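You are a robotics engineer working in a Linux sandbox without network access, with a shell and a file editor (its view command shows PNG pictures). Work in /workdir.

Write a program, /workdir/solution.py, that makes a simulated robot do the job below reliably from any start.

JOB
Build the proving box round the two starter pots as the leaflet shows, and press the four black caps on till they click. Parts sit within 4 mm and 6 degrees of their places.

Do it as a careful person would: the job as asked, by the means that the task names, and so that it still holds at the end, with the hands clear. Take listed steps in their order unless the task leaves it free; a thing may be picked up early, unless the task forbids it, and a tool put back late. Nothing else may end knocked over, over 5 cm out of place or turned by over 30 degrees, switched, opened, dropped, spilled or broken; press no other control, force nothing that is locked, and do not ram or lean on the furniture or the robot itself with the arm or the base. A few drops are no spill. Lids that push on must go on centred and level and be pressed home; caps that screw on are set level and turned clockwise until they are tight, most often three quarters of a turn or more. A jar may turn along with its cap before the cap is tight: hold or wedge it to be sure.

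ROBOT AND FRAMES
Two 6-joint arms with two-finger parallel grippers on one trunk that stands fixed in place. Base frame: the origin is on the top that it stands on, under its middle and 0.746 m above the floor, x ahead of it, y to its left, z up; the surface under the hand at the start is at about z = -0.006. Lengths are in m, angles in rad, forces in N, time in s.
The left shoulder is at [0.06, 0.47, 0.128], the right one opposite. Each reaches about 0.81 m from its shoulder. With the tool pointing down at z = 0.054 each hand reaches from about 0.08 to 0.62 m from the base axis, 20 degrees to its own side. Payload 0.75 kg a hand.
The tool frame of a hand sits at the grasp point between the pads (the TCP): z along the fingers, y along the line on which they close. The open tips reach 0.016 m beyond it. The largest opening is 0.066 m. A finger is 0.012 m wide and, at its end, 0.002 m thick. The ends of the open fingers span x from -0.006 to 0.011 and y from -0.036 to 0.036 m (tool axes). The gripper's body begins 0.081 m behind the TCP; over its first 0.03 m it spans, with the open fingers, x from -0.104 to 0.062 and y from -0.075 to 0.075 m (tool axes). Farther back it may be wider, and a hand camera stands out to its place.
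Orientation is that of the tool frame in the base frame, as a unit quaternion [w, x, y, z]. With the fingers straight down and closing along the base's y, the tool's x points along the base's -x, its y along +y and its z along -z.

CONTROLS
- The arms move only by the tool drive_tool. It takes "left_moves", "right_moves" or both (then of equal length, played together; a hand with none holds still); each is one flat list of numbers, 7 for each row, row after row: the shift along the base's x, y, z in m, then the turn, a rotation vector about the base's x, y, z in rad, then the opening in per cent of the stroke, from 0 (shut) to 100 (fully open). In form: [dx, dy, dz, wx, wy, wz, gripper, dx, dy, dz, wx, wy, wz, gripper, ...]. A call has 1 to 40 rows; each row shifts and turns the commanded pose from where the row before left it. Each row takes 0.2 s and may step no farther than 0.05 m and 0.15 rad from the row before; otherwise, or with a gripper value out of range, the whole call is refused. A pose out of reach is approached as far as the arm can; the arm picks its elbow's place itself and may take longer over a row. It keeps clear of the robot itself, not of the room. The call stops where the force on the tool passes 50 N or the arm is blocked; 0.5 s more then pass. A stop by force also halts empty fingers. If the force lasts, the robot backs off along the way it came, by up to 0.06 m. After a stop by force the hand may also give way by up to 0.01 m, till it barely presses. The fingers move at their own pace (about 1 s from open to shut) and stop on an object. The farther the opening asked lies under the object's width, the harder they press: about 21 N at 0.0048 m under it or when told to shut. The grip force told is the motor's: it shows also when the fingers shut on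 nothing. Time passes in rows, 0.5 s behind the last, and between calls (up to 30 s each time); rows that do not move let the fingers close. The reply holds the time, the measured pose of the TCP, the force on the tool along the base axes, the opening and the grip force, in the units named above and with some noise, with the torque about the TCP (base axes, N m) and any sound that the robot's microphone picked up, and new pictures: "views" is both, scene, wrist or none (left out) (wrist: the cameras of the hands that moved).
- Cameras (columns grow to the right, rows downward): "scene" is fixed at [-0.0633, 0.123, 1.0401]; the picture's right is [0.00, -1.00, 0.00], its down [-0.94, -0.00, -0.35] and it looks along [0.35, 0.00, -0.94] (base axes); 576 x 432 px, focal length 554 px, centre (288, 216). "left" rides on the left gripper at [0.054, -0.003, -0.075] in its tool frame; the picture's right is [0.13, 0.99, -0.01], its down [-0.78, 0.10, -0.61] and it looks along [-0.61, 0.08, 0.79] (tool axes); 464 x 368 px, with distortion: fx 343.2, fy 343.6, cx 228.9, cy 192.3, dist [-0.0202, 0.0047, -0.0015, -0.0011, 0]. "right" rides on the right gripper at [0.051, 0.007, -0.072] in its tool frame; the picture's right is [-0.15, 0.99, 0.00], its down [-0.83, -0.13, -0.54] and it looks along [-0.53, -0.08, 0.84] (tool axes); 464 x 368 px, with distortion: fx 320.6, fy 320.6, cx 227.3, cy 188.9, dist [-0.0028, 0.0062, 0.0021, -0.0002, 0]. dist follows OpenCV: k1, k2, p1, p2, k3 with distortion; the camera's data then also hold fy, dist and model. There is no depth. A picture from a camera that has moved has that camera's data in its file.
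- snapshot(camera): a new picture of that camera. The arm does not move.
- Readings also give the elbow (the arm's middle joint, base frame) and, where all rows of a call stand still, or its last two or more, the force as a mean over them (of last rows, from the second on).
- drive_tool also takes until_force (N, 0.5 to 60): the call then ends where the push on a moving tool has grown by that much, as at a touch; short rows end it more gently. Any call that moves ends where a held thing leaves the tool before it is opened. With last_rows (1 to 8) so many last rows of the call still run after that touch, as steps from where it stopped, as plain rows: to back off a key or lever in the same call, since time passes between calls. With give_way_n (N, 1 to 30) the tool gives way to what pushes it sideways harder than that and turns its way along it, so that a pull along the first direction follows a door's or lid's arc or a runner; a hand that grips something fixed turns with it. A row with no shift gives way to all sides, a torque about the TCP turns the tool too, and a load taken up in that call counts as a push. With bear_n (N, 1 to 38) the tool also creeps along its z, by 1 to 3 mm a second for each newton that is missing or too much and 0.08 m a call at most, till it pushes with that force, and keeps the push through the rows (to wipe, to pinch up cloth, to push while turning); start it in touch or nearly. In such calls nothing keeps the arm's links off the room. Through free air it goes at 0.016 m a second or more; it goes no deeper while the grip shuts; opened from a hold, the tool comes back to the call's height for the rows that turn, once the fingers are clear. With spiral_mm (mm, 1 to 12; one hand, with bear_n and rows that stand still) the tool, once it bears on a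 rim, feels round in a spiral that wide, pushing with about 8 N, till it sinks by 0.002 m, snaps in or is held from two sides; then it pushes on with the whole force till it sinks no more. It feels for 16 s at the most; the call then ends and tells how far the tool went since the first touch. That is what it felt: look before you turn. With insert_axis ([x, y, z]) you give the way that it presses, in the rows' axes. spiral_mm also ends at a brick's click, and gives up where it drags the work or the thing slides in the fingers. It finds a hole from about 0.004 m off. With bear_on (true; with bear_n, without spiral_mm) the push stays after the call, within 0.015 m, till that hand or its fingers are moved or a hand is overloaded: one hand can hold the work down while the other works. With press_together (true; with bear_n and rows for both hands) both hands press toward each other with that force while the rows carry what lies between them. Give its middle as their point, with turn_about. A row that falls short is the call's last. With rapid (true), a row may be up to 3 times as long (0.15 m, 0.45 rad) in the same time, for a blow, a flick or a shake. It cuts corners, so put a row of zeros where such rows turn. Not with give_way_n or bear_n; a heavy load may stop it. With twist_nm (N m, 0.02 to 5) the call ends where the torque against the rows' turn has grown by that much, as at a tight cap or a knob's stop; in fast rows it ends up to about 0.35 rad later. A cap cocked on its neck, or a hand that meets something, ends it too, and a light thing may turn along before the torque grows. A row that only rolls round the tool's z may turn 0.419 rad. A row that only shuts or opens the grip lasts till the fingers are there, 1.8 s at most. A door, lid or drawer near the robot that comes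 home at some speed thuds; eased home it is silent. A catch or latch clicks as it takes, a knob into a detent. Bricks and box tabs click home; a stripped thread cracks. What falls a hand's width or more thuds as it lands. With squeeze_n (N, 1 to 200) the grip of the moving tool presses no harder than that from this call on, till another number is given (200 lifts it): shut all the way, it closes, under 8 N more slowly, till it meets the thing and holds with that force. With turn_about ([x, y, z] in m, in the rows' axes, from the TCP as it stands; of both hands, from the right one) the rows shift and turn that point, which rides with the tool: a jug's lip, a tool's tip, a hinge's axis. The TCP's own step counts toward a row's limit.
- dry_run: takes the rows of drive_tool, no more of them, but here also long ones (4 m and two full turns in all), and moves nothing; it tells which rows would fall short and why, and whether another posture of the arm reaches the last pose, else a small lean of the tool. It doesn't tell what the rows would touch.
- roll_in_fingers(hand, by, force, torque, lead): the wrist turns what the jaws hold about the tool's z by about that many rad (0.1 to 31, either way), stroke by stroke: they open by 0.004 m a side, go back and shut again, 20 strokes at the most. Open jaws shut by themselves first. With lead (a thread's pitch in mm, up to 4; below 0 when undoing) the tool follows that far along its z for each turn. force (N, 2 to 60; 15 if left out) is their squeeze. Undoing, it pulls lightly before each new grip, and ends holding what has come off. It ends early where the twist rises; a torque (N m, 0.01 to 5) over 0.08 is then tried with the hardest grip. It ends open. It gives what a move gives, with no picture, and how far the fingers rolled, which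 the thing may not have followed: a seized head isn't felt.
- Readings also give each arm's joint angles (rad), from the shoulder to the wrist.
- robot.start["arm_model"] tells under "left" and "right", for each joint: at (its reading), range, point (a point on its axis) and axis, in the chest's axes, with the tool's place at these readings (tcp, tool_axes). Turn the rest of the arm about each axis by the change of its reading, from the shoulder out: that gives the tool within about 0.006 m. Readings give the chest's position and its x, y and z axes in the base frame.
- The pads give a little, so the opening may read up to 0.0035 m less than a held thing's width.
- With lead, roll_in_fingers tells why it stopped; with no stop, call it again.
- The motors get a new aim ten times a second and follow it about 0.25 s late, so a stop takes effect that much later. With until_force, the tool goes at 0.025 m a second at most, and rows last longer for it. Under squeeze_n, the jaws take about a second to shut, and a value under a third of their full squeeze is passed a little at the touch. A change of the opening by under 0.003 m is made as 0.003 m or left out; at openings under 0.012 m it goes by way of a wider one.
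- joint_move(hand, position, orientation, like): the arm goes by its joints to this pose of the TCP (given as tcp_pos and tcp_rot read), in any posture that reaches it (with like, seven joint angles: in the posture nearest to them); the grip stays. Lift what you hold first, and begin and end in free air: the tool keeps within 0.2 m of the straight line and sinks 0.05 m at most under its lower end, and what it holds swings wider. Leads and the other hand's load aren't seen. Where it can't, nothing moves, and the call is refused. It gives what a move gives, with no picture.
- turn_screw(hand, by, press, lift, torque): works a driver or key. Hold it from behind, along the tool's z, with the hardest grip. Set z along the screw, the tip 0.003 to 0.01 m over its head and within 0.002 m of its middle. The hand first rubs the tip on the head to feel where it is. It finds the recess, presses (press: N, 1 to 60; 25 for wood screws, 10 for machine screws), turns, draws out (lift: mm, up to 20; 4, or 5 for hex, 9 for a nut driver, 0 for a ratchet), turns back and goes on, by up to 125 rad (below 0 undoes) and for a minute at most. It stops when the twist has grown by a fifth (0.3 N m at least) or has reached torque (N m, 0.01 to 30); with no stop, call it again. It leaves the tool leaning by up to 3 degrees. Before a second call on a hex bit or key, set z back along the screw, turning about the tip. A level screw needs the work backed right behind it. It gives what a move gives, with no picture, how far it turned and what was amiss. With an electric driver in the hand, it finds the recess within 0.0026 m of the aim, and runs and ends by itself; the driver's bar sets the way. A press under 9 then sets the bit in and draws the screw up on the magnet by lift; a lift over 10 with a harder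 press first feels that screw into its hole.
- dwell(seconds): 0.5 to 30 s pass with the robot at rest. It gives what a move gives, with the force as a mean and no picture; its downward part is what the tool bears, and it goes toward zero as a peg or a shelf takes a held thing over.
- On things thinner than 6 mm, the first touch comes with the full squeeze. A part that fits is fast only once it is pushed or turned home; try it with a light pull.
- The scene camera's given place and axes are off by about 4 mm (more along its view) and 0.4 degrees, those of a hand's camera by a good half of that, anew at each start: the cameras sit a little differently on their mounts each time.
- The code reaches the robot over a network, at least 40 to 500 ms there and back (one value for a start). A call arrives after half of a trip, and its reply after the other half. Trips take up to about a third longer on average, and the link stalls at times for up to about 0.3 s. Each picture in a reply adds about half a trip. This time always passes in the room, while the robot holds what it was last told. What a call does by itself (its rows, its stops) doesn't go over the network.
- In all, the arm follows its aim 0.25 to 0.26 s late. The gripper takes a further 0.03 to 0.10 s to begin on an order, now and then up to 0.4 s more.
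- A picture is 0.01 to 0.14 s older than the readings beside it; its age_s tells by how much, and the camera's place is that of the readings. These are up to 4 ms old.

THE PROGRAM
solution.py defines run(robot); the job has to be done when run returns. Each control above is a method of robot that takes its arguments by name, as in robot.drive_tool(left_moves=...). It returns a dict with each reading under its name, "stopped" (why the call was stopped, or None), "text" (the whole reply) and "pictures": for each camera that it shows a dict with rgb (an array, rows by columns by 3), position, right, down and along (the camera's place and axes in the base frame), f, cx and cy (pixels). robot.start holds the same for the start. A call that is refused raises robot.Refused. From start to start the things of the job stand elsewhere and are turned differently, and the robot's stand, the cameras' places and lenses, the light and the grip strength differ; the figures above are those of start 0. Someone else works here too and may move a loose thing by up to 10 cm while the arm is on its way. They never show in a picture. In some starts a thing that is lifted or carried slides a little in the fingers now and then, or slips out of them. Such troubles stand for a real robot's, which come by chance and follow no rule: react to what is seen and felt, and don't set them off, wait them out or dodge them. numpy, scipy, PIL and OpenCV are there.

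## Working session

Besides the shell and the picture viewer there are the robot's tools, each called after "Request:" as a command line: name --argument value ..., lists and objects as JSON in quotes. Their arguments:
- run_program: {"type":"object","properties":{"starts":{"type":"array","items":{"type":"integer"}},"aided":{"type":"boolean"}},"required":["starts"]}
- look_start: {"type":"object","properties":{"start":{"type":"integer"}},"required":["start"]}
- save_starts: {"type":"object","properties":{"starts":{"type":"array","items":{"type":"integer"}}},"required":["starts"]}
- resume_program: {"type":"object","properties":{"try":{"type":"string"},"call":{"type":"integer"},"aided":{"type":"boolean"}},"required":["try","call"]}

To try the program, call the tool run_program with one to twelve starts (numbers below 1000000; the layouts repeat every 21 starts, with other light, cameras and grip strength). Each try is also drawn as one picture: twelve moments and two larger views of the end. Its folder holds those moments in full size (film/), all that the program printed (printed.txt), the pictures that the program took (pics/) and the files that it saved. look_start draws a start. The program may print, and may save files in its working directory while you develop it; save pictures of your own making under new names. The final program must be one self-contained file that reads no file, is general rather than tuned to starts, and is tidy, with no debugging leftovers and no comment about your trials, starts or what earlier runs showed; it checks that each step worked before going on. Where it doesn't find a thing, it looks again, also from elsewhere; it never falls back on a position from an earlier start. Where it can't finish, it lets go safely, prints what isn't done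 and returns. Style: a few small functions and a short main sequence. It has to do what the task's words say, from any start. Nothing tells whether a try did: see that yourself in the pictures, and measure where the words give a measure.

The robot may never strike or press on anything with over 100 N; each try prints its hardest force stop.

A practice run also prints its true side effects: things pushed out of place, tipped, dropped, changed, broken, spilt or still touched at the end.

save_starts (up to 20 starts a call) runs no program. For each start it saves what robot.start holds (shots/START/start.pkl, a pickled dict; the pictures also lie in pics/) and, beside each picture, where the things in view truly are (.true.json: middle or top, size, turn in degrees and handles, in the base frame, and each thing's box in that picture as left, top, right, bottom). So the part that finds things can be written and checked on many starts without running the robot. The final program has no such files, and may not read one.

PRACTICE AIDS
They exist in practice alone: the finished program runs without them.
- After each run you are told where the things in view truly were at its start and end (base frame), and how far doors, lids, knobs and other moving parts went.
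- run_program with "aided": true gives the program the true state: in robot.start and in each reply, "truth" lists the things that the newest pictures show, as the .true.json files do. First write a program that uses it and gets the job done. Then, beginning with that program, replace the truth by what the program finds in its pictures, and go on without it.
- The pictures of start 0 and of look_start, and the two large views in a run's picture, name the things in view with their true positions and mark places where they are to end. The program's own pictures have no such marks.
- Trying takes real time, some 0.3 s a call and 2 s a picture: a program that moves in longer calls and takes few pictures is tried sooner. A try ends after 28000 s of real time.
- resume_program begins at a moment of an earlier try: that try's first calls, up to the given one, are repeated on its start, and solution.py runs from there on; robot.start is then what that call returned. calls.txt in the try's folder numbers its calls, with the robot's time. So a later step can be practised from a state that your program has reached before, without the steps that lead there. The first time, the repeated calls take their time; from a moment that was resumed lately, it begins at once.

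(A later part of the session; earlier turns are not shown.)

```bash
cd /workdir && wc -l src/*.py
```

```text
   159 src/a_math.py
   199 src/b_shapes.py
   188 src/c_world.py
   255 src/d_vision.py
   215 src/e_arm.py
   180 src/f_plan.py
   130 src/h_parts.py
   107 src/i_moves.py
   278 src/j_handle.py
   301 src/k_find.py
    48 src/kin.py
   104 src/l_survey.py
    91 src/m_job.py
   105 src/z_dev.py
    32 src/z_run1.py
     7 src/z_run2.py
    20 src/z_run3.py
  2419 total
```

```bash
cd /workdir && cat src/m_job.py
```

```text
# ---------------------------------------------------------------- the job

def persist(tries, step, *arguments):
    """Repeats a step, whatever trouble it meets, till it tells that it is done."""
    reason = "it does not sit as it should"
    for _ in range(tries):
        try:
            if step(*arguments):
                return
        except Trouble as trouble:
            reason = str(trouble)
    raise Trouble(reason)


def unfinished(seats):
    """Notes which parts of a step are seen to sit well, and gives the seats and the parts that are left."""
    loose = [body for body in seats[0].ground.world.bodies if body.shape is seats[0].shape and not body.seat]
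    for seat, part in itertools.product(seats, loose):
        if not seat.part and seat.holds(part):
            part.attach(seat.ground)
            part.relabel(min(part.alike, key=lambda alike: norm(difference(part.pose @ alike, seat.nominal))))
            seat.part, part.seat = part, seat
    return [seat for seat in seats if not seat.part], [part for part in loose if not part.seat]


def fill(seats):
    """Seats one more part of a step of the leaflet, and tells whether the step is done."""
    base, (empty, loose) = seats[0].ground, unfinished(seats)
    if len(loose) < len(empty) or base not in base.world.bodies:
        look_again(base, seats[0].shape, len(empty) - len(loose))
        empty, loose = unfinished(seats)
    if empty and not loose:
        raise Trouble("it is not to be seen")
    if empty:
        plan = next_move(seats, loose)
        part, seat = plan.part, plan.seat
        move(plan)
        if seat in seats and seat.is_under(part) and not seat.holds(part) and seat.heights(part).max() < seat.entry:
            push_home(part, seat, 9)
    return not unfinished(seats)[0]


def press_caps(seats):
    """Presses on each cap that has not clicked yet, and tells whether all have. A cap that comes off again pops."""
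    world = seats[0].ground.world
    if world.clicks < sum(seat.fast for seat in seats):
        for seat in seats:
            seat.fast = False
    for seat in RANDOM.permutation(seats):
        if not seat.fast and (clicks := world.clicks) < len(seats):
            push_home(seat.part, seat, 45)
            seat.fast = world.clicks > clicks
    for seat in seats:
        seat.fast |= world.clicks >= len(seats)
    return world.clicks >= len(seats)


def withdraw(arm):
    if arm.held:
        set_down(arm)
    park(arm)
    return True


def build(base, seats):
    """Takes stock, then follows the leaflet step by step."""
    for arm in base.world.arms:
        fit([arm.view], arm.view.fingers)
    persist(4, take_stock, base)
    for shape, step in itertools.groupby(seats, lambda seat: seat.shape):
        step, base.world.clicks = list(step), 0
        persist(len(step) + 7, fill, step)
        if shape is CAP:
            persist(6, press_caps, step)


def run(robot):
    world = World()
    arms, base = [Arm(robot, world, name) for name in ("left", "right")], Part(world, BASE)
    seats = leaflet(base)
    try:
        build(base, seats)
        print("The box is built and its four caps are pressed on.")
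    except (Trouble, robot.Refused) as trouble:
        undone = [seat.name for seat in seats if not seat.part or seat.shape is CAP and not seat.fast]
        print(f"Not done: {', '.join(undone)}. The first of these failed because {trouble}.")
    for arm in arms + arms[:1]:
        with contextlib.suppress(Trouble, robot.Refused):
            persist(2, withdraw, arm)
```

```bash
cd /workdir && cat src/e_arm.py src/f_plan.py
```

```text
# ---------------------------------------------------------------- the arms

SLACK = np.array([0.3 * MM] * 3 + [0.0015] * 3)
PLAY = np.array([5.2, 4.6, 4.5, 3, 3, 5]) / 1000
JUMP = np.array([4, 6, 5.5, 6, 7, 8]) / 1000
STIFFNESS = np.array([43, 225, 215, 78, 48, 10.4])
LOWEST = np.array([-2.0, -1.2, 0.5, -2.0, 0.25, -2.95])
HIGHEST = np.array([2.0, 1.17, 2.7, 2.0, 2.12, 2.95])
STROKE, ALOFT = 0.066, 0.33
PINCH, TIP = np.array([[3, 0, 10], [3, 0, 17]]) * MM


class ArmModel:
    """Where an arm, its fingers and its camera truly are."""

    def __init__(self, world, name, start):
        self.world, self.name = world, name
        model = start["arm_model"][name]
        self.shoulder = np.add(model["point"][1], (0, 0, start["chest position"][2]))
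        sign = np.sign(model["axis"][0][2])
        self.signs = np.array([sign, 1, 1, sign, 1, sign])
        self.errors = Numbers(world, np.zeros(12), [0.015, 0.015, 0.025, 0.04, 0.03, 0.03] + [0.003] * 3 + [0.01] * 3)
        self.posture = Posture(self.shoulder, self.errors, self.readings(start))
        self.slack = Link(world, spread=SLACK)
        self.hand = Body(world, [self, self.slack])
        mount = inverse(tool_pose(self.shoulder, self.posture.readings)) @ camera_pose(start["pictures"][name])
        self.mount = Link(world, mount, [2 * MM, 2 * MM, 3 * MM] + [0.005] * 3)
        self.read(start)
        world.arms.append(self)

    def extend(self, pose, motion):
        return self.posture.extend(pose, motion)

    def readings(self, reply):
        """The joint angles, refined by the tool's position, which is told more finely."""
        angles = np.delete(reply[self.name + "_joint angles"], 2) * self.signs
        position = tool_pose(self.shoulder, angles)[:3, 3]
        rates = jacobian(self.shoulder, angles, position)[:3]
        return angles + rates.T @ np.linalg.solve(rates @ rates.T + 0.01 * np.eye(3),
                                                  reply[self.name + "_tcp_pos"] - position)

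    def read(self, reply):
        readings = self.readings(reply)
        kept = math.exp(-norm(readings - self.posture.readings) / 0.5)
        self.world.covariance[self.slack.slot] *= kept
        self.world.covariance[:, self.slack.slot] *= kept
        self.slack.value = stepped(frame(), kept * difference(self.slack.value, frame()))
        self.slack.loosen(SLACK * math.sqrt(1 - kept ** 2))
        self.posture = Posture(self.shoulder, self.errors, readings)
        self.gap = reply[self.name + "_finger_gap"]
        frames = joint_frames(self.shoulder, self.posture.angles)
        self.limbs = [Body(self.world, [Offset(frames[joint])], shape) for joint, shape in LIMBS.items()]
        self.limbs += self.fingers_at(self.posture, self.slack)

    def fingers_at(self, *chain):
        return [Body(self.world, [*chain, Offset(frame(side * self.gap / 2 * EY))], shape)
                for side, shape in FINGERS.items()]

    def as_read(self, angles):
        readings = angles + self.posture.readings - self.posture.angles
        return readings + angles - Posture(self.shoulder, self.errors, readings).angles

    def solve(self, pose):
        """The true joint angles for a pose of the tool, or None where it is out of comfortable reach."""
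        angles = joint_angles(self.shoulder, pose)
        return angles if angles is not None and (LOWEST < angles).all() and (angles < HIGHEST).all() else None

    def view_of(self, picture, lasting=False):
        """The picture as a view. A lasting view stays valid when the arm has moved on."""
        slack = self.slack
        if lasting:
            slack = Link(self.world, self.slack.value)
            slack.derive(self.slack.rows())
        self.view = View(self, slack, picture)
        return self.view


class Arm(ArmModel):
    """Drives an arm whose joints sag, trail their aims, and move in small jumps."""

    def __init__(self, robot, world, name):
        super().__init__(world, name, robot.start)
        self.robot, self.held, self.opening = robot, None, STROKE
        self.aim = tool_pose(self.shoulder, self.aim_for(self.posture.readings))
        self.view_of(robot.start["pictures"][name])
        self.intent, self.stops = [], []
        self.home = self.solve(frame((0.3, 0.95 * self.shoulder[1], ALOFT), DOWN))

    @property
    def other(self):
        return next(arm for arm in self.world.arms if arm is not self)

    def aim_for(self, readings, ways=0):
        """The aim under which joints that go these ways (-1 to 1) come to rest at these readings."""
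        torques = gravity_torques(self.shoulder, readings)
        return readings + (PLAY + 0.0008 * abs(torques)) * ways - 0.0026 * torques

    def look(self, lasting=False):
        return self.view_of(self.send([], views="wrist")["pictures"][self.name], lasting)

    def send(self, aims, **options):
        """Leads the aim through these joint angles, a row or more for each."""
        rows, percent = [], 100 * self.opening / STROKE
        for pose in (tool_pose(self.shoulder, angles) for angles in aims):
            step = difference(pose, self.aim)
            count = 1 + int(max(norm(step[:3]) / 0.049, norm(step[3:]) / 0.149))
            rows += [[*(step / count).tolist(), percent]] * count
            self.aim = pose
        rows.append([0, 0, 0, 0, 0, 0, percent])
        for first in range(0, len(rows), 40):
            reply = self.robot.drive_tool(**{self.name + "_moves": sum(rows[first:first + 40], [])}, **options)
            self.heed(reply)
        return reply

    def heed(self, reply):
        gap, sounds = self.gap, str(reply.get("heard"))
        for arm in self.world.arms:
            arm.read(reply)
        self.world.clicks += sounds.count("snap") + sounds.count("click") - sounds.count("pop")
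        slipped = self.held and (self.gap < min(0.7 * MM, gap - MM) or "left the tool" in reply["text"])
        if slipped or reply["stopped"] or "out of reach" in reply["text"]:
            self.aim = tool_pose(self.shoulder, self.aim_for(self.posture.readings))
            if slipped:
                part, self.held = self.held, None
                raise self.world.lose(part, "it slipped out of the fingers")
            self.stops.append(self.posture.angles)
            raise Trouble(f"the {self.name} arm was stopped: {reply['stopped'] or 'out of reach'}")

    def follow(self, path, free=True):
        """Goes through true joint angles. In free air, where the joints end tells where the aim truly is."""
        before = last = self.posture.readings
        ways, aims = np.zeros(6), []
        for goal in map(self.as_read, path):
            ways, last = np.clip(ways + (goal - last) / 0.0015, -1, 1), goal
            aims.append(self.aim_for(goal, ways))
        self.send(aims)
        if free:
            now = self.posture.readings
            possible = np.clip(aims[-1], self.aim_for(now, -1.3), self.aim_for(now, 1.3))
            likely = np.where((abs(ways) > 0.9) & (abs(now - before) > 0.001), self.aim_for(now, ways), possible)
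            self.aim = tool_pose(self.shoulder, aims[-1] + np.clip(0.4 * (likely - aims[-1]), -0.02, 0.02))

    def traverse(self, path):
        """Follows a way through free air. Where it is stopped, the arm goes back the way it came."""
        way, stops = np.vstack([self.posture.angles, path]), len(self.stops)
        try:
            self.follow(path)
        finally:
            if len(self.stops) > stops:
                self.follow(way[norm(way - self.posture.angles, axis=1).argmin()::-1])

    def glide(self, goal, pace=12 * MM, free=True):
        """Moves the hand along a straight line, slowing down at the end."""
        start, unslack = self.hand.pose, inverse(self.slack.value)
        step = difference(goal, start)
        length = max(norm(step[:3]), 0.15 * norm(step[3:]))
        path = [joint_angles(self.shoulder, stepped(start, share * step) @ unslack) for share in eased(length / pace)]
        if any(angles is None for angles in path):
            raise Trouble("out of reach")
        self.follow(path, free)

    def settle_at(self, goal, point, tolerances, height=0.0, tries=4, yaw=0.0):
        """Corrects the hand till a point of it is where a dip by height would bring it to goal.

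        The tolerances hold along and about the base axes turned by yaw.
        """
        scales = np.kron(np.eye(2), rot(-EZ * yaw)) / tolerances[:, None]
        for _ in range(tries):
            pose, angles = self.hand.pose @ frame(point), self.posture.angles
            rates, weights = jacobian(self.shoulder, angles, pose[:3, 3]), np.eye(6)
            weights[:, 2] = -rates[:, 1] / rates[2, 1]
            error = scales @ (weights @ difference(goal @ frame(point), pose) - (0, 0, height, 0, 0, 0))
            if norm(error) < 1:
                break
            self.follow([angles + surest_step(scales @ weights @ rates, error)])

    def dip(self, depth, point, further=0.0):
        """Lowers a point of the hand by the shoulder alone, so that the other joints stay put, then further on plumb."""
        angles = self.posture.angles
        rates = jacobian(self.shoulder, angles, apply(self.hand.pose, point))
        swing, plumb = -np.eye(6)[1] / rates[2, 1], -np.linalg.inv(rates)[:, 2]
        stages = (depth + further) * eased(abs(depth + further) / (5 * MM))
        self.follow([angles + min(stage, depth) * swing + max(stage - depth, 0) * plumb for stage in stages], free=False)

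    def bear(self, hardest, point):
        """Lets a point of the hand push straight down, harder and harder till a click is heard, and eases off."""
        rest, clicks = self.aim_for(self.posture.readings), self.world.clicks
        give = -jacobian(self.shoulder, self.posture.angles, apply(self.hand.pose, point))[2] / STIFFNESS
        for force in np.arange(3, hardest + 1, 3):
            self.send([rest + force * give])
            if self.world.clicks != clicks:
                break
        self.send([rest + 0.6 * force * give, rest + 0.3 * force * give, self.aim_for(self.posture.readings)])

    def open_to(self, opening):
        self.opening = min(opening, STROKE)
        self.send([])


def surest_step(rates, error):
    """The step that mends an error best, given that each joint that moves adds an error of its own."""
    choices = []
    for used in list(itertools.product((0, 1), repeat=6))[1:]:
        step = np.linalg.solve((rates * used).T @ (rates * used) + 100 * np.eye(6), error @ rates * used)
        scatter = used * (0.002 ** 2 + 0.5 * np.maximum(JUMP - abs(step), 0) ** 2)
        choices.append((norm(rates @ step - error) ** 2 + (rates ** 2 @ scatter).sum(), step))
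    return min(choices, key=lambda choice: choice[0])[1]


def eased(rows):
    """Shares of a way that takes so many rows at full pace, with a soft start and end."""
    count = 1 + int(1.5 * rows + min(2 * rows, 1.5))
    return (1 - np.cos(np.pi * np.arange(1, count + 1) / count)) / 2


# ---------------------------------------------------------------- finding ways and viewpoints

POLE = 0.035  # The room taken by the scene camera's pole, which rises from the origin and leans back.
FOOT = (0.11, 0.075)  # The radius and the height of the room that an arm keeps clear round its own foot.
TOO_CROWDED = 0.8


def arm_cloud(arm, angles, gap):
    """Points all over an arm in some posture, and the room that each of them should have."""
    frames = joint_frames(arm.shoulder, angles)
    fingers = np.vstack([shape.cloud + side * gap / 2 * EY for side, shape in FINGERS.items()])
    limbs = np.vstack([apply(frames[joint], shape.cloud) for joint, shape in LIMBS.items()])
    wanted = np.r_[4 * MM - 0.1 * fingers[:, 2], np.minimum(0.11 * norm(limbs - frames[6][:3, 3], axis=1), 30 * MM)]
    return np.vstack([apply(frames[6], fingers), limbs]), wanted


def holders(world):
    """Points on each of the holders from which a part has been taken."""
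    return [apply(body.origin, HOLDER.cloud) for body in world.bodies if body.shape in RACKED and body.origin is not None]


class Room:
    """All that an arm and what it holds must keep off."""

    def __init__(self, arm, ignore=None):
        world, other = arm.world, arm.other
        postures = [other.home] if ignore else [other.posture.angles, *other.intent]
        clouds = [body.cloud() for body in world.bodies if body not in (ignore, arm.held)] + holders(world)
        self.arm, self.floor = arm, world.table.pose[2, 3] + MAT_TOP * MM * world.scale
        self.things = cKDTree(np.vstack(clouds + [-EZ]), balanced_tree=False)
        self.other = cKDTree(np.vstack([arm_cloud(other, angles, other.gap)[0] for angles in postures]))
        self.load = np.zeros((0, 3)) if ignore or not arm.held else apply(inverse(arm.hand.pose), arm.held.cloud()[::3])

    def near(self, part, pose):
        """The same room, with a lower floor if the part rests on the bare table in this pose."""
        room = copy.copy(self)
        room.floor = min(self.floor, apply(pose, part.shape.corners * part.scale)[:, 2].min())
        return room

    def crowding(self, angles, gap, extra=0.0):
        """0 where the arm has all the room it wants, 1 where it touches something."""
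        (points, wanted), tool = arm_cloud(self.arm, angles, gap), tool_pose(self.arm.shoulder, angles)
        if points[:, 2].min() < self.floor - MM:
            return 1.0
        points = np.vstack([points, apply(tool, self.load)])
        wanted = np.r_[wanted, np.full(len(self.load), 5 * MM)] + extra
        off_foot = (np.c_[norm((points - self.arm.shoulder)[:, :2], axis=1), points[:, 2]] - FOOT).max(1)
        room = np.minimum.reduce([self.things.query(points, distance_upper_bound=0.035 + extra)[0] - MM,
                                  self.other.query(points, distance_upper_bound=0.06 + extra)[0] - 0.025,
                                  0.7 * (points[:, 2] - self.floor) + 0.5 * MM,
                                  np.where(norm(points - tool[:3, 3], axis=1) < 0.2, 0.7 * off_foot, 1),
                                  np.hypot(np.maximum(points[:, 0], 0), points[:, 1]) - POLE])
        return max(1 - (room / wanted).min(), self.misgiving(angles, points, wanted))

    def misgiving(self, angles, points, wanted):
        """The crowding by what may be there: in unseen room, where clutter shows, or where the arm was stopped."""
        world, cells = self.arm.world, (points - CELLS[0, 0, 0]).T / CELL
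        unknown, clutter = (np.maximum(1 - map_coordinates(room, cells, order=1, mode="nearest") / wanted, 0).sum()
                            for room in (world.off_unknown, world.off_clutter))
        stops = [0.78 - norm(angles - stop) ** 2 for stop in self.arm.stops]
        return max(0.68 * unknown / (unknown + 10), 0.78 * clutter / (clutter + 1), *stops)


def joint_path(arm, corners, pace=1.0):
    """Rows that lead through these postures."""
    corners = np.array(corners)
    lengths = [max(norm(step[:3] * (0.5, 0.45, 0.35)) / 0.045, norm(difference(*poses)[3:]) / 0.13, abs(step).max() / 0.2)
               for step, poses in zip(np.diff(corners, axis=0),
                                      itertools.pairwise(tool_pose(arm.shoulder, angles) for angles in corners))]
    marks = np.r_[0, np.cumsum(lengths)] / pace + 1e-9 * np.arange(len(corners))
    return np.array([np.interp(eased(marks[-1]) * marks[-1], marks, column) for column in corners.T]).T


def lifted(arm, angles, height, inward):
    """The posture with the wrist higher up and nearer to the shoulder."""
    pose = raised(tool_pose(arm.shoulder, angles), height)
    for pull in np.arange(inward, inward + 0.2, 0.02):
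        above = joint_angles(arm.shoulder, frame(-pull * rot(EZ * angles[0])[:, 0]) @ pose)
        if above is not None and above[2] > LOWEST[2]:
            above[3:] += np.round((angles - above)[3:] / (2 * np.pi)) * 2 * np.pi
            return np.clip(above, LOWEST, HIGHEST)
    return angles


def path_crowding(room, path, limit):
    places = np.array([tool_pose(room.arm.shoulder, angles)[:3, 3] for angles in path])
    from_ends = np.minimum(norm(places - places[0], axis=1), norm(places - places[-1], axis=1))
    worst = 0.0
    for angles, distance in zip(path, from_ends):
        if worst < limit and distance > 5 * MM:
            worst = max(worst, room.crowding(angles, max(room.arm.gap, room.arm.opening), min(0.3 * distance, 20 * MM)))
    return worst


def clear_way(arm, goal, tries):
    """The lowest clear way to a posture, or None. A narrow way is gone slowly."""
    room, start = Room(arm), arm.posture.angles
    rise = tool_pose(arm.shoulder, goal)[2, 3] - arm.hand.pose[2, 3]
    best, least = None, TOO_CROWDED
    for attempt in range(tries):
        height = min(0.03 * attempt, RANDOM.uniform(0.1, 0.25))
        inward = RANDOM.uniform(0, 0.15, 2) * (attempt > 4) * (RANDOM.random(2) < 0.6)
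        corners = [start, lifted(arm, start, max(height + min(rise, 0), 0) + max(rise, 0), inward[0]),
                   lifted(arm, goal, max(height - max(rise, 0), 0) - min(rise, 0), inward[1]), goal]
        crowding = path_crowding(room, joint_path(arm, corners), least)
        if crowding < least:
            best, least = joint_path(arm, corners, 1 if crowding < 0.55 else 0.3), crowding
        if least <= 0.01 * attempt:
            break
    return best


def reach_any(arm, goals):
    """Takes the empty hand to the first of a few postures to which there is a clear way."""
    arm.opening = STROKE
    for goal in itertools.islice(goals, 6):
        path = clear_way(arm, goal, 20)
        if path is not None:
            arm.traverse(path)
            return True
    return False


def travel(arm, goal):
    path = None if goal is None else clear_way(arm, goal, 80)
    if path is None:
        if Room(arm).crowding(arm.posture.angles, STROKE) > TOO_CROWDED:
            arm.glide(raised(arm.hand.pose, 0.03))
        raise Trouble(f"no clear way for the {arm.name} arm")
    arm.traverse(path)


def park(arm):
    arm.intent = []
    if abs(arm.home - arm.posture.angles).max() > 0.1:
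        travel(arm, arm.home)


def viewpoints(arm, focus, distances, slopes, tries=600):
    """Clear postures from which the hand's camera has focus before it, beyond the fingertips."""
    room, sight = Room(arm), unit(np.array([-0.6, 0, 0.8]))
    for _ in range(tries):
        axes = (rot(EZ * RANDOM.uniform(0, 2 * np.pi)) @ rot(EY * RANDOM.uniform(*slopes) * DEG)
                @ rot(EZ * RANDOM.uniform(0, 2 * np.pi)) @ DOWN @ rot(EY * math.asin(0.6)))
        angles = arm.solve(frame(focus - axes @ (sight * RANDOM.uniform(*distances) + arm.mount.value[:3, 3]), axes))
        if angles is not None and abs(angles[3]) < 1.4 and room.crowding(angles, STROKE, 15 * MM) == 0:
            yield angles


def doubt(part, seat, view=None):
    """How far off the part's feet may lie against what they go into, once the view has been used."""
    world, rows, guides = part.world, [], [guide.part for guide, _ in seat.guides] or [seat.ground]
    for point in apply(part.pose, part.feet):
        motion = part.motion() - min(guides, key=lambda body: norm(body.pose[:3, 3] - point)).motion()
        rows.append((motion[:3] + np.cross(motion[3:].T, point).T) * [[1], [1], [0.3]])
    rows = np.vstack(rows)
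    variance = np.einsum("ij,ij", rows @ world.covariance, rows)
    if view:
        modes = free_modes([view], [part, *seat.landmarks])
        precision = np.eye(modes.shape[1])
        for _, edges in expected_edges([view], [part, *seat.landmarks], modes):
            precision += edges.rates.T * edges.precision @ edges.rates
        rows = rows @ modes
        variance -= np.einsum("ij,ij", rows - rows @ np.linalg.inv(precision), rows)
    return math.sqrt(max(variance, 0) / len(part.feet))


def watch(arm, part, seat):
    """Takes the arm to where its camera tells most about the part's place against the seat."""
    def promise(angles):
        view, posture = copy.copy(arm.view), Posture(arm.shoulder, arm.errors, arm.as_read(angles))
        view.chain = [posture, arm.slack, arm.mount]
        view.robot = arm.fingers_at(posture) + arm.other.limbs
        return doubt(part, seat, view) * (1 + 0.03 * norm(angles - arm.posture.angles))

    focus = (part.middle + part.pose[:3, 3]) / 2
    return any(reach_any(arm, sorted(itertools.islice(viewpoints(arm, focus, distances, (15, 80)), 25), key=promise))
               for distances in ((0.17, 0.3), (0.3, 0.5)))
```

```bash
cd /workdir && cat src/h_parts.py src/i_moves.py
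```

```text
# ---------------------------------------------------------------- the parts and their seats

def grips(point, width, turns, lean, cost=0.0):
    """Ways to pinch a part at a point (mm): turned about its z, then leaning about the line of closing."""
    return [SimpleNamespace(point=np.array(point) * MM, width=width * MM, cost=cost,
                            axes=rot(EZ * angle * DEG) @ rot(EY * slant * DEG) @ DOWN)
            for angle in turns for slant in np.arange(-lean, lean + 1, 7.5)]


# How many turns about its z leave a part the same, how deep it goes into its seat and
# how exactly it must be held over it (mm), and its grips.
HANDLING = {
    BASE: (2, 0, 1, []),
    LEAFLET: (1, 0, 1, []),
    TUBE: (24, 0, 1, []),
    DISH: (2, 4, (0.7, 0.5), grips((0, 0, 15), 52, [0], 60) + grips((0, 25.2, 14), 1.6, [0, 180], 45, 0.7)
           + grips((49, 0, 14), 1.6, [90, 270], 45, 0.9)),
    SHELF: (2, 4, 0.7, grips((0, 0, 39), 10, [90], 60) + grips((0, 0, 39), 44, [0], 60)),
    RYE: (1, 4, 1, grips((0, 0, 55), 52, range(0, 360, 15), 45)),
    WHEAT: (1, 4, 1, grips((0, 0, 55), 52, range(0, 360, 15), 45)),
    POST: (1, TENON, 0.6, grips((0, 0, 98), 20, range(0, 360, 90), 75)),
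    PANEL: (2, POST_TOP - TENON, (0.9, 0.5), grips((0, 0, 87), 4, [0], 60)),
    PANE: (2, POST_TOP - TENON, (0.9, 0.5), grips((0, 0, 87), 4, [0], 60)),
    LID: (1, PIN_TOP - POST_TOP, 1, grips((0, -16, 22), 12, [0, 180], 60)),
    CAP: (24, PIN_TOP - POST_TOP - LID_TOP, 0.9, grips((0, 0, 11.5), 20, [0], 60)),
    THERMOMETER: (24, 42, 0.9, grips((0, 0, 50), 32, [0], 120) + grips((0, 0, 45.5), 32, [0], 150, 0.3)),
}
RACKED = (POST, PANEL, PANE)


class Part(Body):
    """A part of the kit."""

    def __init__(self, world, shape, doubtful=False):
        super().__init__(world, [Link(world)], shape, sized=shape is not LEAFLET)
        count, _, leeway, self.grips = HANDLING[shape]
        self.seat, self.origin, self.doubtful = None, None, doubtful
        self.alike = [turn(EZ * 2 * np.pi * k / count) for k in range(count)]
        sole = shape.corners[shape.corners[:, 2] < shape.low[2] + 0.1 * MM].max(0)
        self.feet = np.array([(-1, -1, 0), (1, -1, 0), (1, 1, 0), (-1, 1, 0)]) * sole
        along, across = np.broadcast_to(leeway, 2)
        self.tolerances = np.array([along, across, 2.5, 25, 25, 50 if count > 2 else along / max(norm(sole), 0.02)]) * MM

    def hold(self, grip):
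        """The pose of the tool in the part's frame."""
        return frame(grip.point * self.scale, grip.axes) @ frame(-PINCH)

    def relabel(self, twist):
        """Takes another frame on the part for its own."""
        link = self.chain[-1]
        link.value = link.value @ twist
        link.derive(adjoint(inverse(twist)) @ link.rows())


class Seat:
    """A place on the base (mm, degrees). It follows its guides: points on the parts in other seats."""

    def __init__(self, base, name, shape, place, angle=0, guides=()):
        self.ground, self.name, self.shape, self.guides, self.part = base, name, shape, guides, None
        self.place, self.axes = np.array(place) * MM, rot(EZ * angle * DEG)
        self.depth, self.fast = HANDLING[shape][1] * MM, False

    @property
    def entry(self):
        return self.depth * self.ground.scale

    @property
    def landmarks(self):
        """The base, and the parts on it that tell best where this seat is."""
        guides, bodies = [seat.part for seat, _ in self.guides], self.ground.world.bodies
        others = [body for body in bodies if body.seat and (body.shape in (POST, LID) or body in guides)]
        return [self.ground, *others] if self.ground.shape else []

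    @property
    def nominal(self):
        return self.ground.pose @ frame(self.place * self.ground.scale, self.axes)

    @property
    def pose(self):
        if not self.guides:
            return self.nominal
        meant = apply(self.ground.pose, [np.array(point) * MM * self.ground.scale for _, point in self.guides])
        found = np.array([apply(seat.part.pose @ inverse(seat.nominal), point)
                          for (seat, _), point in zip(self.guides, meant)])
        middle, levers = meant.mean(0), meant - meant.mean(0)
        twist = np.cross(levers, found - meant)[:, 2].sum() / ((levers ** 2).sum() + 1e-6)
        shift = (found - meant).mean(0) * (1, 1, 0)
        return frame(middle + shift, rot(EZ * twist)) @ frame(-middle) @ self.nominal

    def heights(self, part):
        """How far each of the part's feet is above its place."""
        return (apply(part.pose, part.feet) - apply(self.nominal, part.feet))[:, 2]

    def is_under(self, part):
        """Whether the part is in this seat or straight above it."""
        errors = min((difference(part.pose @ alike, self.nominal) for alike in part.alike), key=lambda step: norm(step[3:]))
        return norm(errors[:2]) < 3.3 * MM and norm(errors[3:5 if len(part.alike) > 2 else 6]) < 5 * DEG

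    def holds(self, part):
        return self.is_under(part) and self.heights(part).max() < 3.4 * MM


def spot(part, pose):
    """A place on the table, as a seat."""
    seat = Seat(part.world.table, "table", part.shape, (pose[:3, 3] - part.world.table.pose[:3, 3]) / MM)
    seat.axes, seat.depth = pose[:3, :3], 15 * MM if part.shape in RACKED else 0
    return seat


def leaflet(base):
    """The seats, in the order in which they are filled."""
    floor, eaves = BOARD + 1.1, BOARD + POST_TOP - TENON
    dish, shelf = Seat(base, "water dish", DISH, (0, 0, floor)), Seat(base, "pot shelf", SHELF, (0, 0, floor))
    pots = [Seat(base, name, shape, (x, 0, floor + SHELF_TOP + 1), 0, [(shelf, (x, 0, floor + SHELF_TOP))])
            for name, shape, x in (("rye pot", RYE, -RING), ("wheat pot", WHEAT, RING))]
    posts = [Seat(base, f"post {k + 1}", POST, (*corner, BOARD - TENON), 90 * k) for k, corner in enumerate(CORNERS)]
    tops = [(post, (*corner, eaves)) for post, corner in zip(posts, CORNERS)]
    panels = [Seat(base, f"{name} end panel", PANEL, (side, 0, BOARD), 90,
                   [(post, (x, 0.85 * y, z)) for post, (x, y, z) in tops if x == side])
              for name, side in (("left", -85), ("right", 85))]
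    panes = [Seat(base, f"{name} pane", PANE, (0, side, BOARD), 0,
                  [(post, (0.91 * x, y, z)) for post, (x, y, z) in tops if y == side])
             for name, side in (("back", 50), ("front", -50))]
    lid = Seat(base, "lid", LID, (0, 0, eaves), 0, tops)
    caps = [Seat(base, f"cap {k + 1}", CAP, (*corner, eaves + LID_TOP), 0, [(posts[k], (*corner, eaves + 15))])
            for k, corner in enumerate(CORNERS)]
    thermometer = Seat(base, "thermometer", THERMOMETER, (*VENT, eaves + LID_TOP - 42), 0, [(lid, (*VENT, eaves))])
    return [dish, shelf, *pots, *posts, *panels, *panes, lid, *caps, thermometer]


# ---------------------------------------------------------------- choosing arms and grips

STANDOFF, LIFT, HOVER, SPARE, RELEASE = 0.05, 0.035, 0.015, 0.016, 0.007
AWKWARD, IMPOSSIBLE = 3.5, 12


def best_posture(room, poses, opening, lift):
    """Of some poses of the tool, the handiest one: its cost and its number."""
    arm, choices = room.arm, []
    for number, pose in enumerate(poses):
        angles = arm.solve(pose) if pose[2, 2] < -0.25 else None
        if angles is not None:
            postures = [angles, arm.solve(backed(pose, STANDOFF)), arm.solve(raised(pose, lift))]
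            if all(item is not None and abs(item - angles).max() < 1 for item in postures):
                elbow, wrist = np.min(postures, axis=0)[[2, 4]]
                cost = 1 + pose[2, 2] + max(1.1 - elbow, 0) ** 2 + max(0.7 - wrist, 0) + 0.1 * angles[3] ** 2
                choices.append((cost + 0.01 * angles[5] ** 2, number, postures))
    best = (np.inf, 0)
    for cost, number, postures in sorted(choices):
        if cost < best[0]:
            crowding = max(room.crowding(angles, opening) for angles in postures[:2])
            if crowding < TOO_CROWDED:
                best = min(best, (cost + 2 * crowding ** 2 + 25 * max(crowding - 0.63, 0), number))
    return best


def best_release(room, part, hold, seat, width, budget=np.inf):
    """The cost of bringing a part so held into a seat, which way round, and how early it is let go.

    A part that slides deep into its seat may be let go a little early, to keep the hand off the box.
    """
    best, goal = (np.inf, 0, 0), seat.pose
    for early in np.arange(0, min(seat.entry - 0.025, 0.03), 0.007) if seat.entry > 0.03 else [0]:
        if 30 * early < min(budget, best[0]):
            poses = [raised(goal, early) @ alike @ hold for alike in part.alike]
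            cost, number = best_posture(room.near(part, goal), poses, width + RELEASE, seat.entry + HOVER - early)
            best = min(best, (cost + 30 * early, number, early))
    return best


def plan_move(part, start, seat, budget=IMPOSSIBLE, picks=None):
    """The arm and the grip that best bring the part from start into a seat; its cost is the budget if none does.

    Plans with the same start may share what they work out in picks.
    """
    best, goal = SimpleNamespace(cost=budget, part=part, seat=seat), seat.pose
    lift, picks = part.seat.entry + HOVER if part.seat else LIFT, {} if picks is None else picks
    for room in [Room(arm, part) for arm in part.world.arms]:
        for grip in sorted(part.grips, key=lambda item: item.cost + 2 * item.axes[2, 2]):
            holds, width = np.array(part.alike) @ part.hold(grip), grip.width * part.scale
            if grip.cost + 2 + sum((pose @ holds)[:, 2, 2].min() for pose in (start, goal)) < best.cost:
                if (key := (room.arm, id(grip))) not in picks:
                    picks[key] = best_posture(room.near(part, start), start @ holds, min(width + SPARE, STROKE), lift)
                cost, number = picks[key]
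                if cost < best.cost:
                    cost += grip.cost + best_release(room, part, holds[0], seat, width, best.cost - cost)[0]
                if cost < best.cost:
                    best = SimpleNamespace(cost=cost, part=part, seat=seat, arm=room.arm, width=width, hold=holds[number])
    return best


def stopovers(part):
    """Poses in which the part can be set down where it or another part has stood."""
    world = part.world
    places = [(body.origin, body.shape) for body in world.bodies if body.seat and body.origin is not None]
    poses = [pose for pose, shape in places if shape is part.shape]
    lying = Rotation.align_vectors([EZ], [LAID.get(part.shape, [EZ])[0]])[0].as_matrix()
    for (pose, shape), angle in itertools.product([(part.pose, part.shape), *places], range(0, 360, 30)):
        if shape not in RACKED and part.shape not in RACKED:
            axes, there = rot(EZ * angle * DEG) @ lying, apply(pose, shape.corners * world.scale)
            middle, own = axes @ part.shape.middle * world.scale, part.shape.corners @ axes.T * world.scale
            poses.append(frame((*(there.mean(0) - middle)[:2], there[:, 2].min() - own[:, 2].min()), axes))
    others = cKDTree(np.vstack([body.cloud() for body in world.bodies if body is not part]
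                               + holders(world) * (part.shape not in RACKED)))
    return [pose for pose in poses if others.query(apply(pose, part.shape.cloud[::3] * world.scale))[0].min() > 0.015]


def by_way_of_table(part, seat, budget):
    """The first half of an easy move with a stopover, or None."""
    best, picks = None, {}
    for tried, pose in enumerate(RANDOM.permutation(stopovers(part))):
        if tried < 16 or not best:
            left = budget - plan_move(part, pose, seat, budget).cost
            if left > 0 and (plan := plan_move(part, part.pose, spot(part, pose), left, picks)).cost < left:
                best, budget = plan, budget - left + plan.cost
    return best


def by_moving_up(part, seat, seats):
    """The move by which a twin of the part goes on to the seat and leaves its own one to it, or None."""
    twins = [other.part for other in seats if other.part and plan_move(part, part.pose, other).cost < IMPOSSIBLE]
    return next((plan for twin in twins if (plan := plan_move(twin, twin.pose, seat)).cost < IMPOSSIBLE), None)


def next_move(seats, parts):
    """Shares out the parts among the empty seats and gives the easiest move."""
    plans = [[plan_move(part, part.pose, seat) for part in parts] for seat in seats if not seat.part]
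    costs = np.array([[plan.cost for plan in row] for row in plans])
    best = min((plans[row][column] for row, column in zip(*linear_sum_assignment(costs ** 2))), key=lambda plan: plan.cost)
    part, seat = best.part, best.seat
    if best.cost == IMPOSSIBLE or best.cost > AWKWARD and part.shape not in RACKED:
        best = by_way_of_table(part, seat, best.cost - 1.5) or best
    if best.cost == IMPOSSIBLE and not (best := by_moving_up(part, seat, seats)):
        raise part.world.lose(part, "no grip brings it to its seat")
    return best
```

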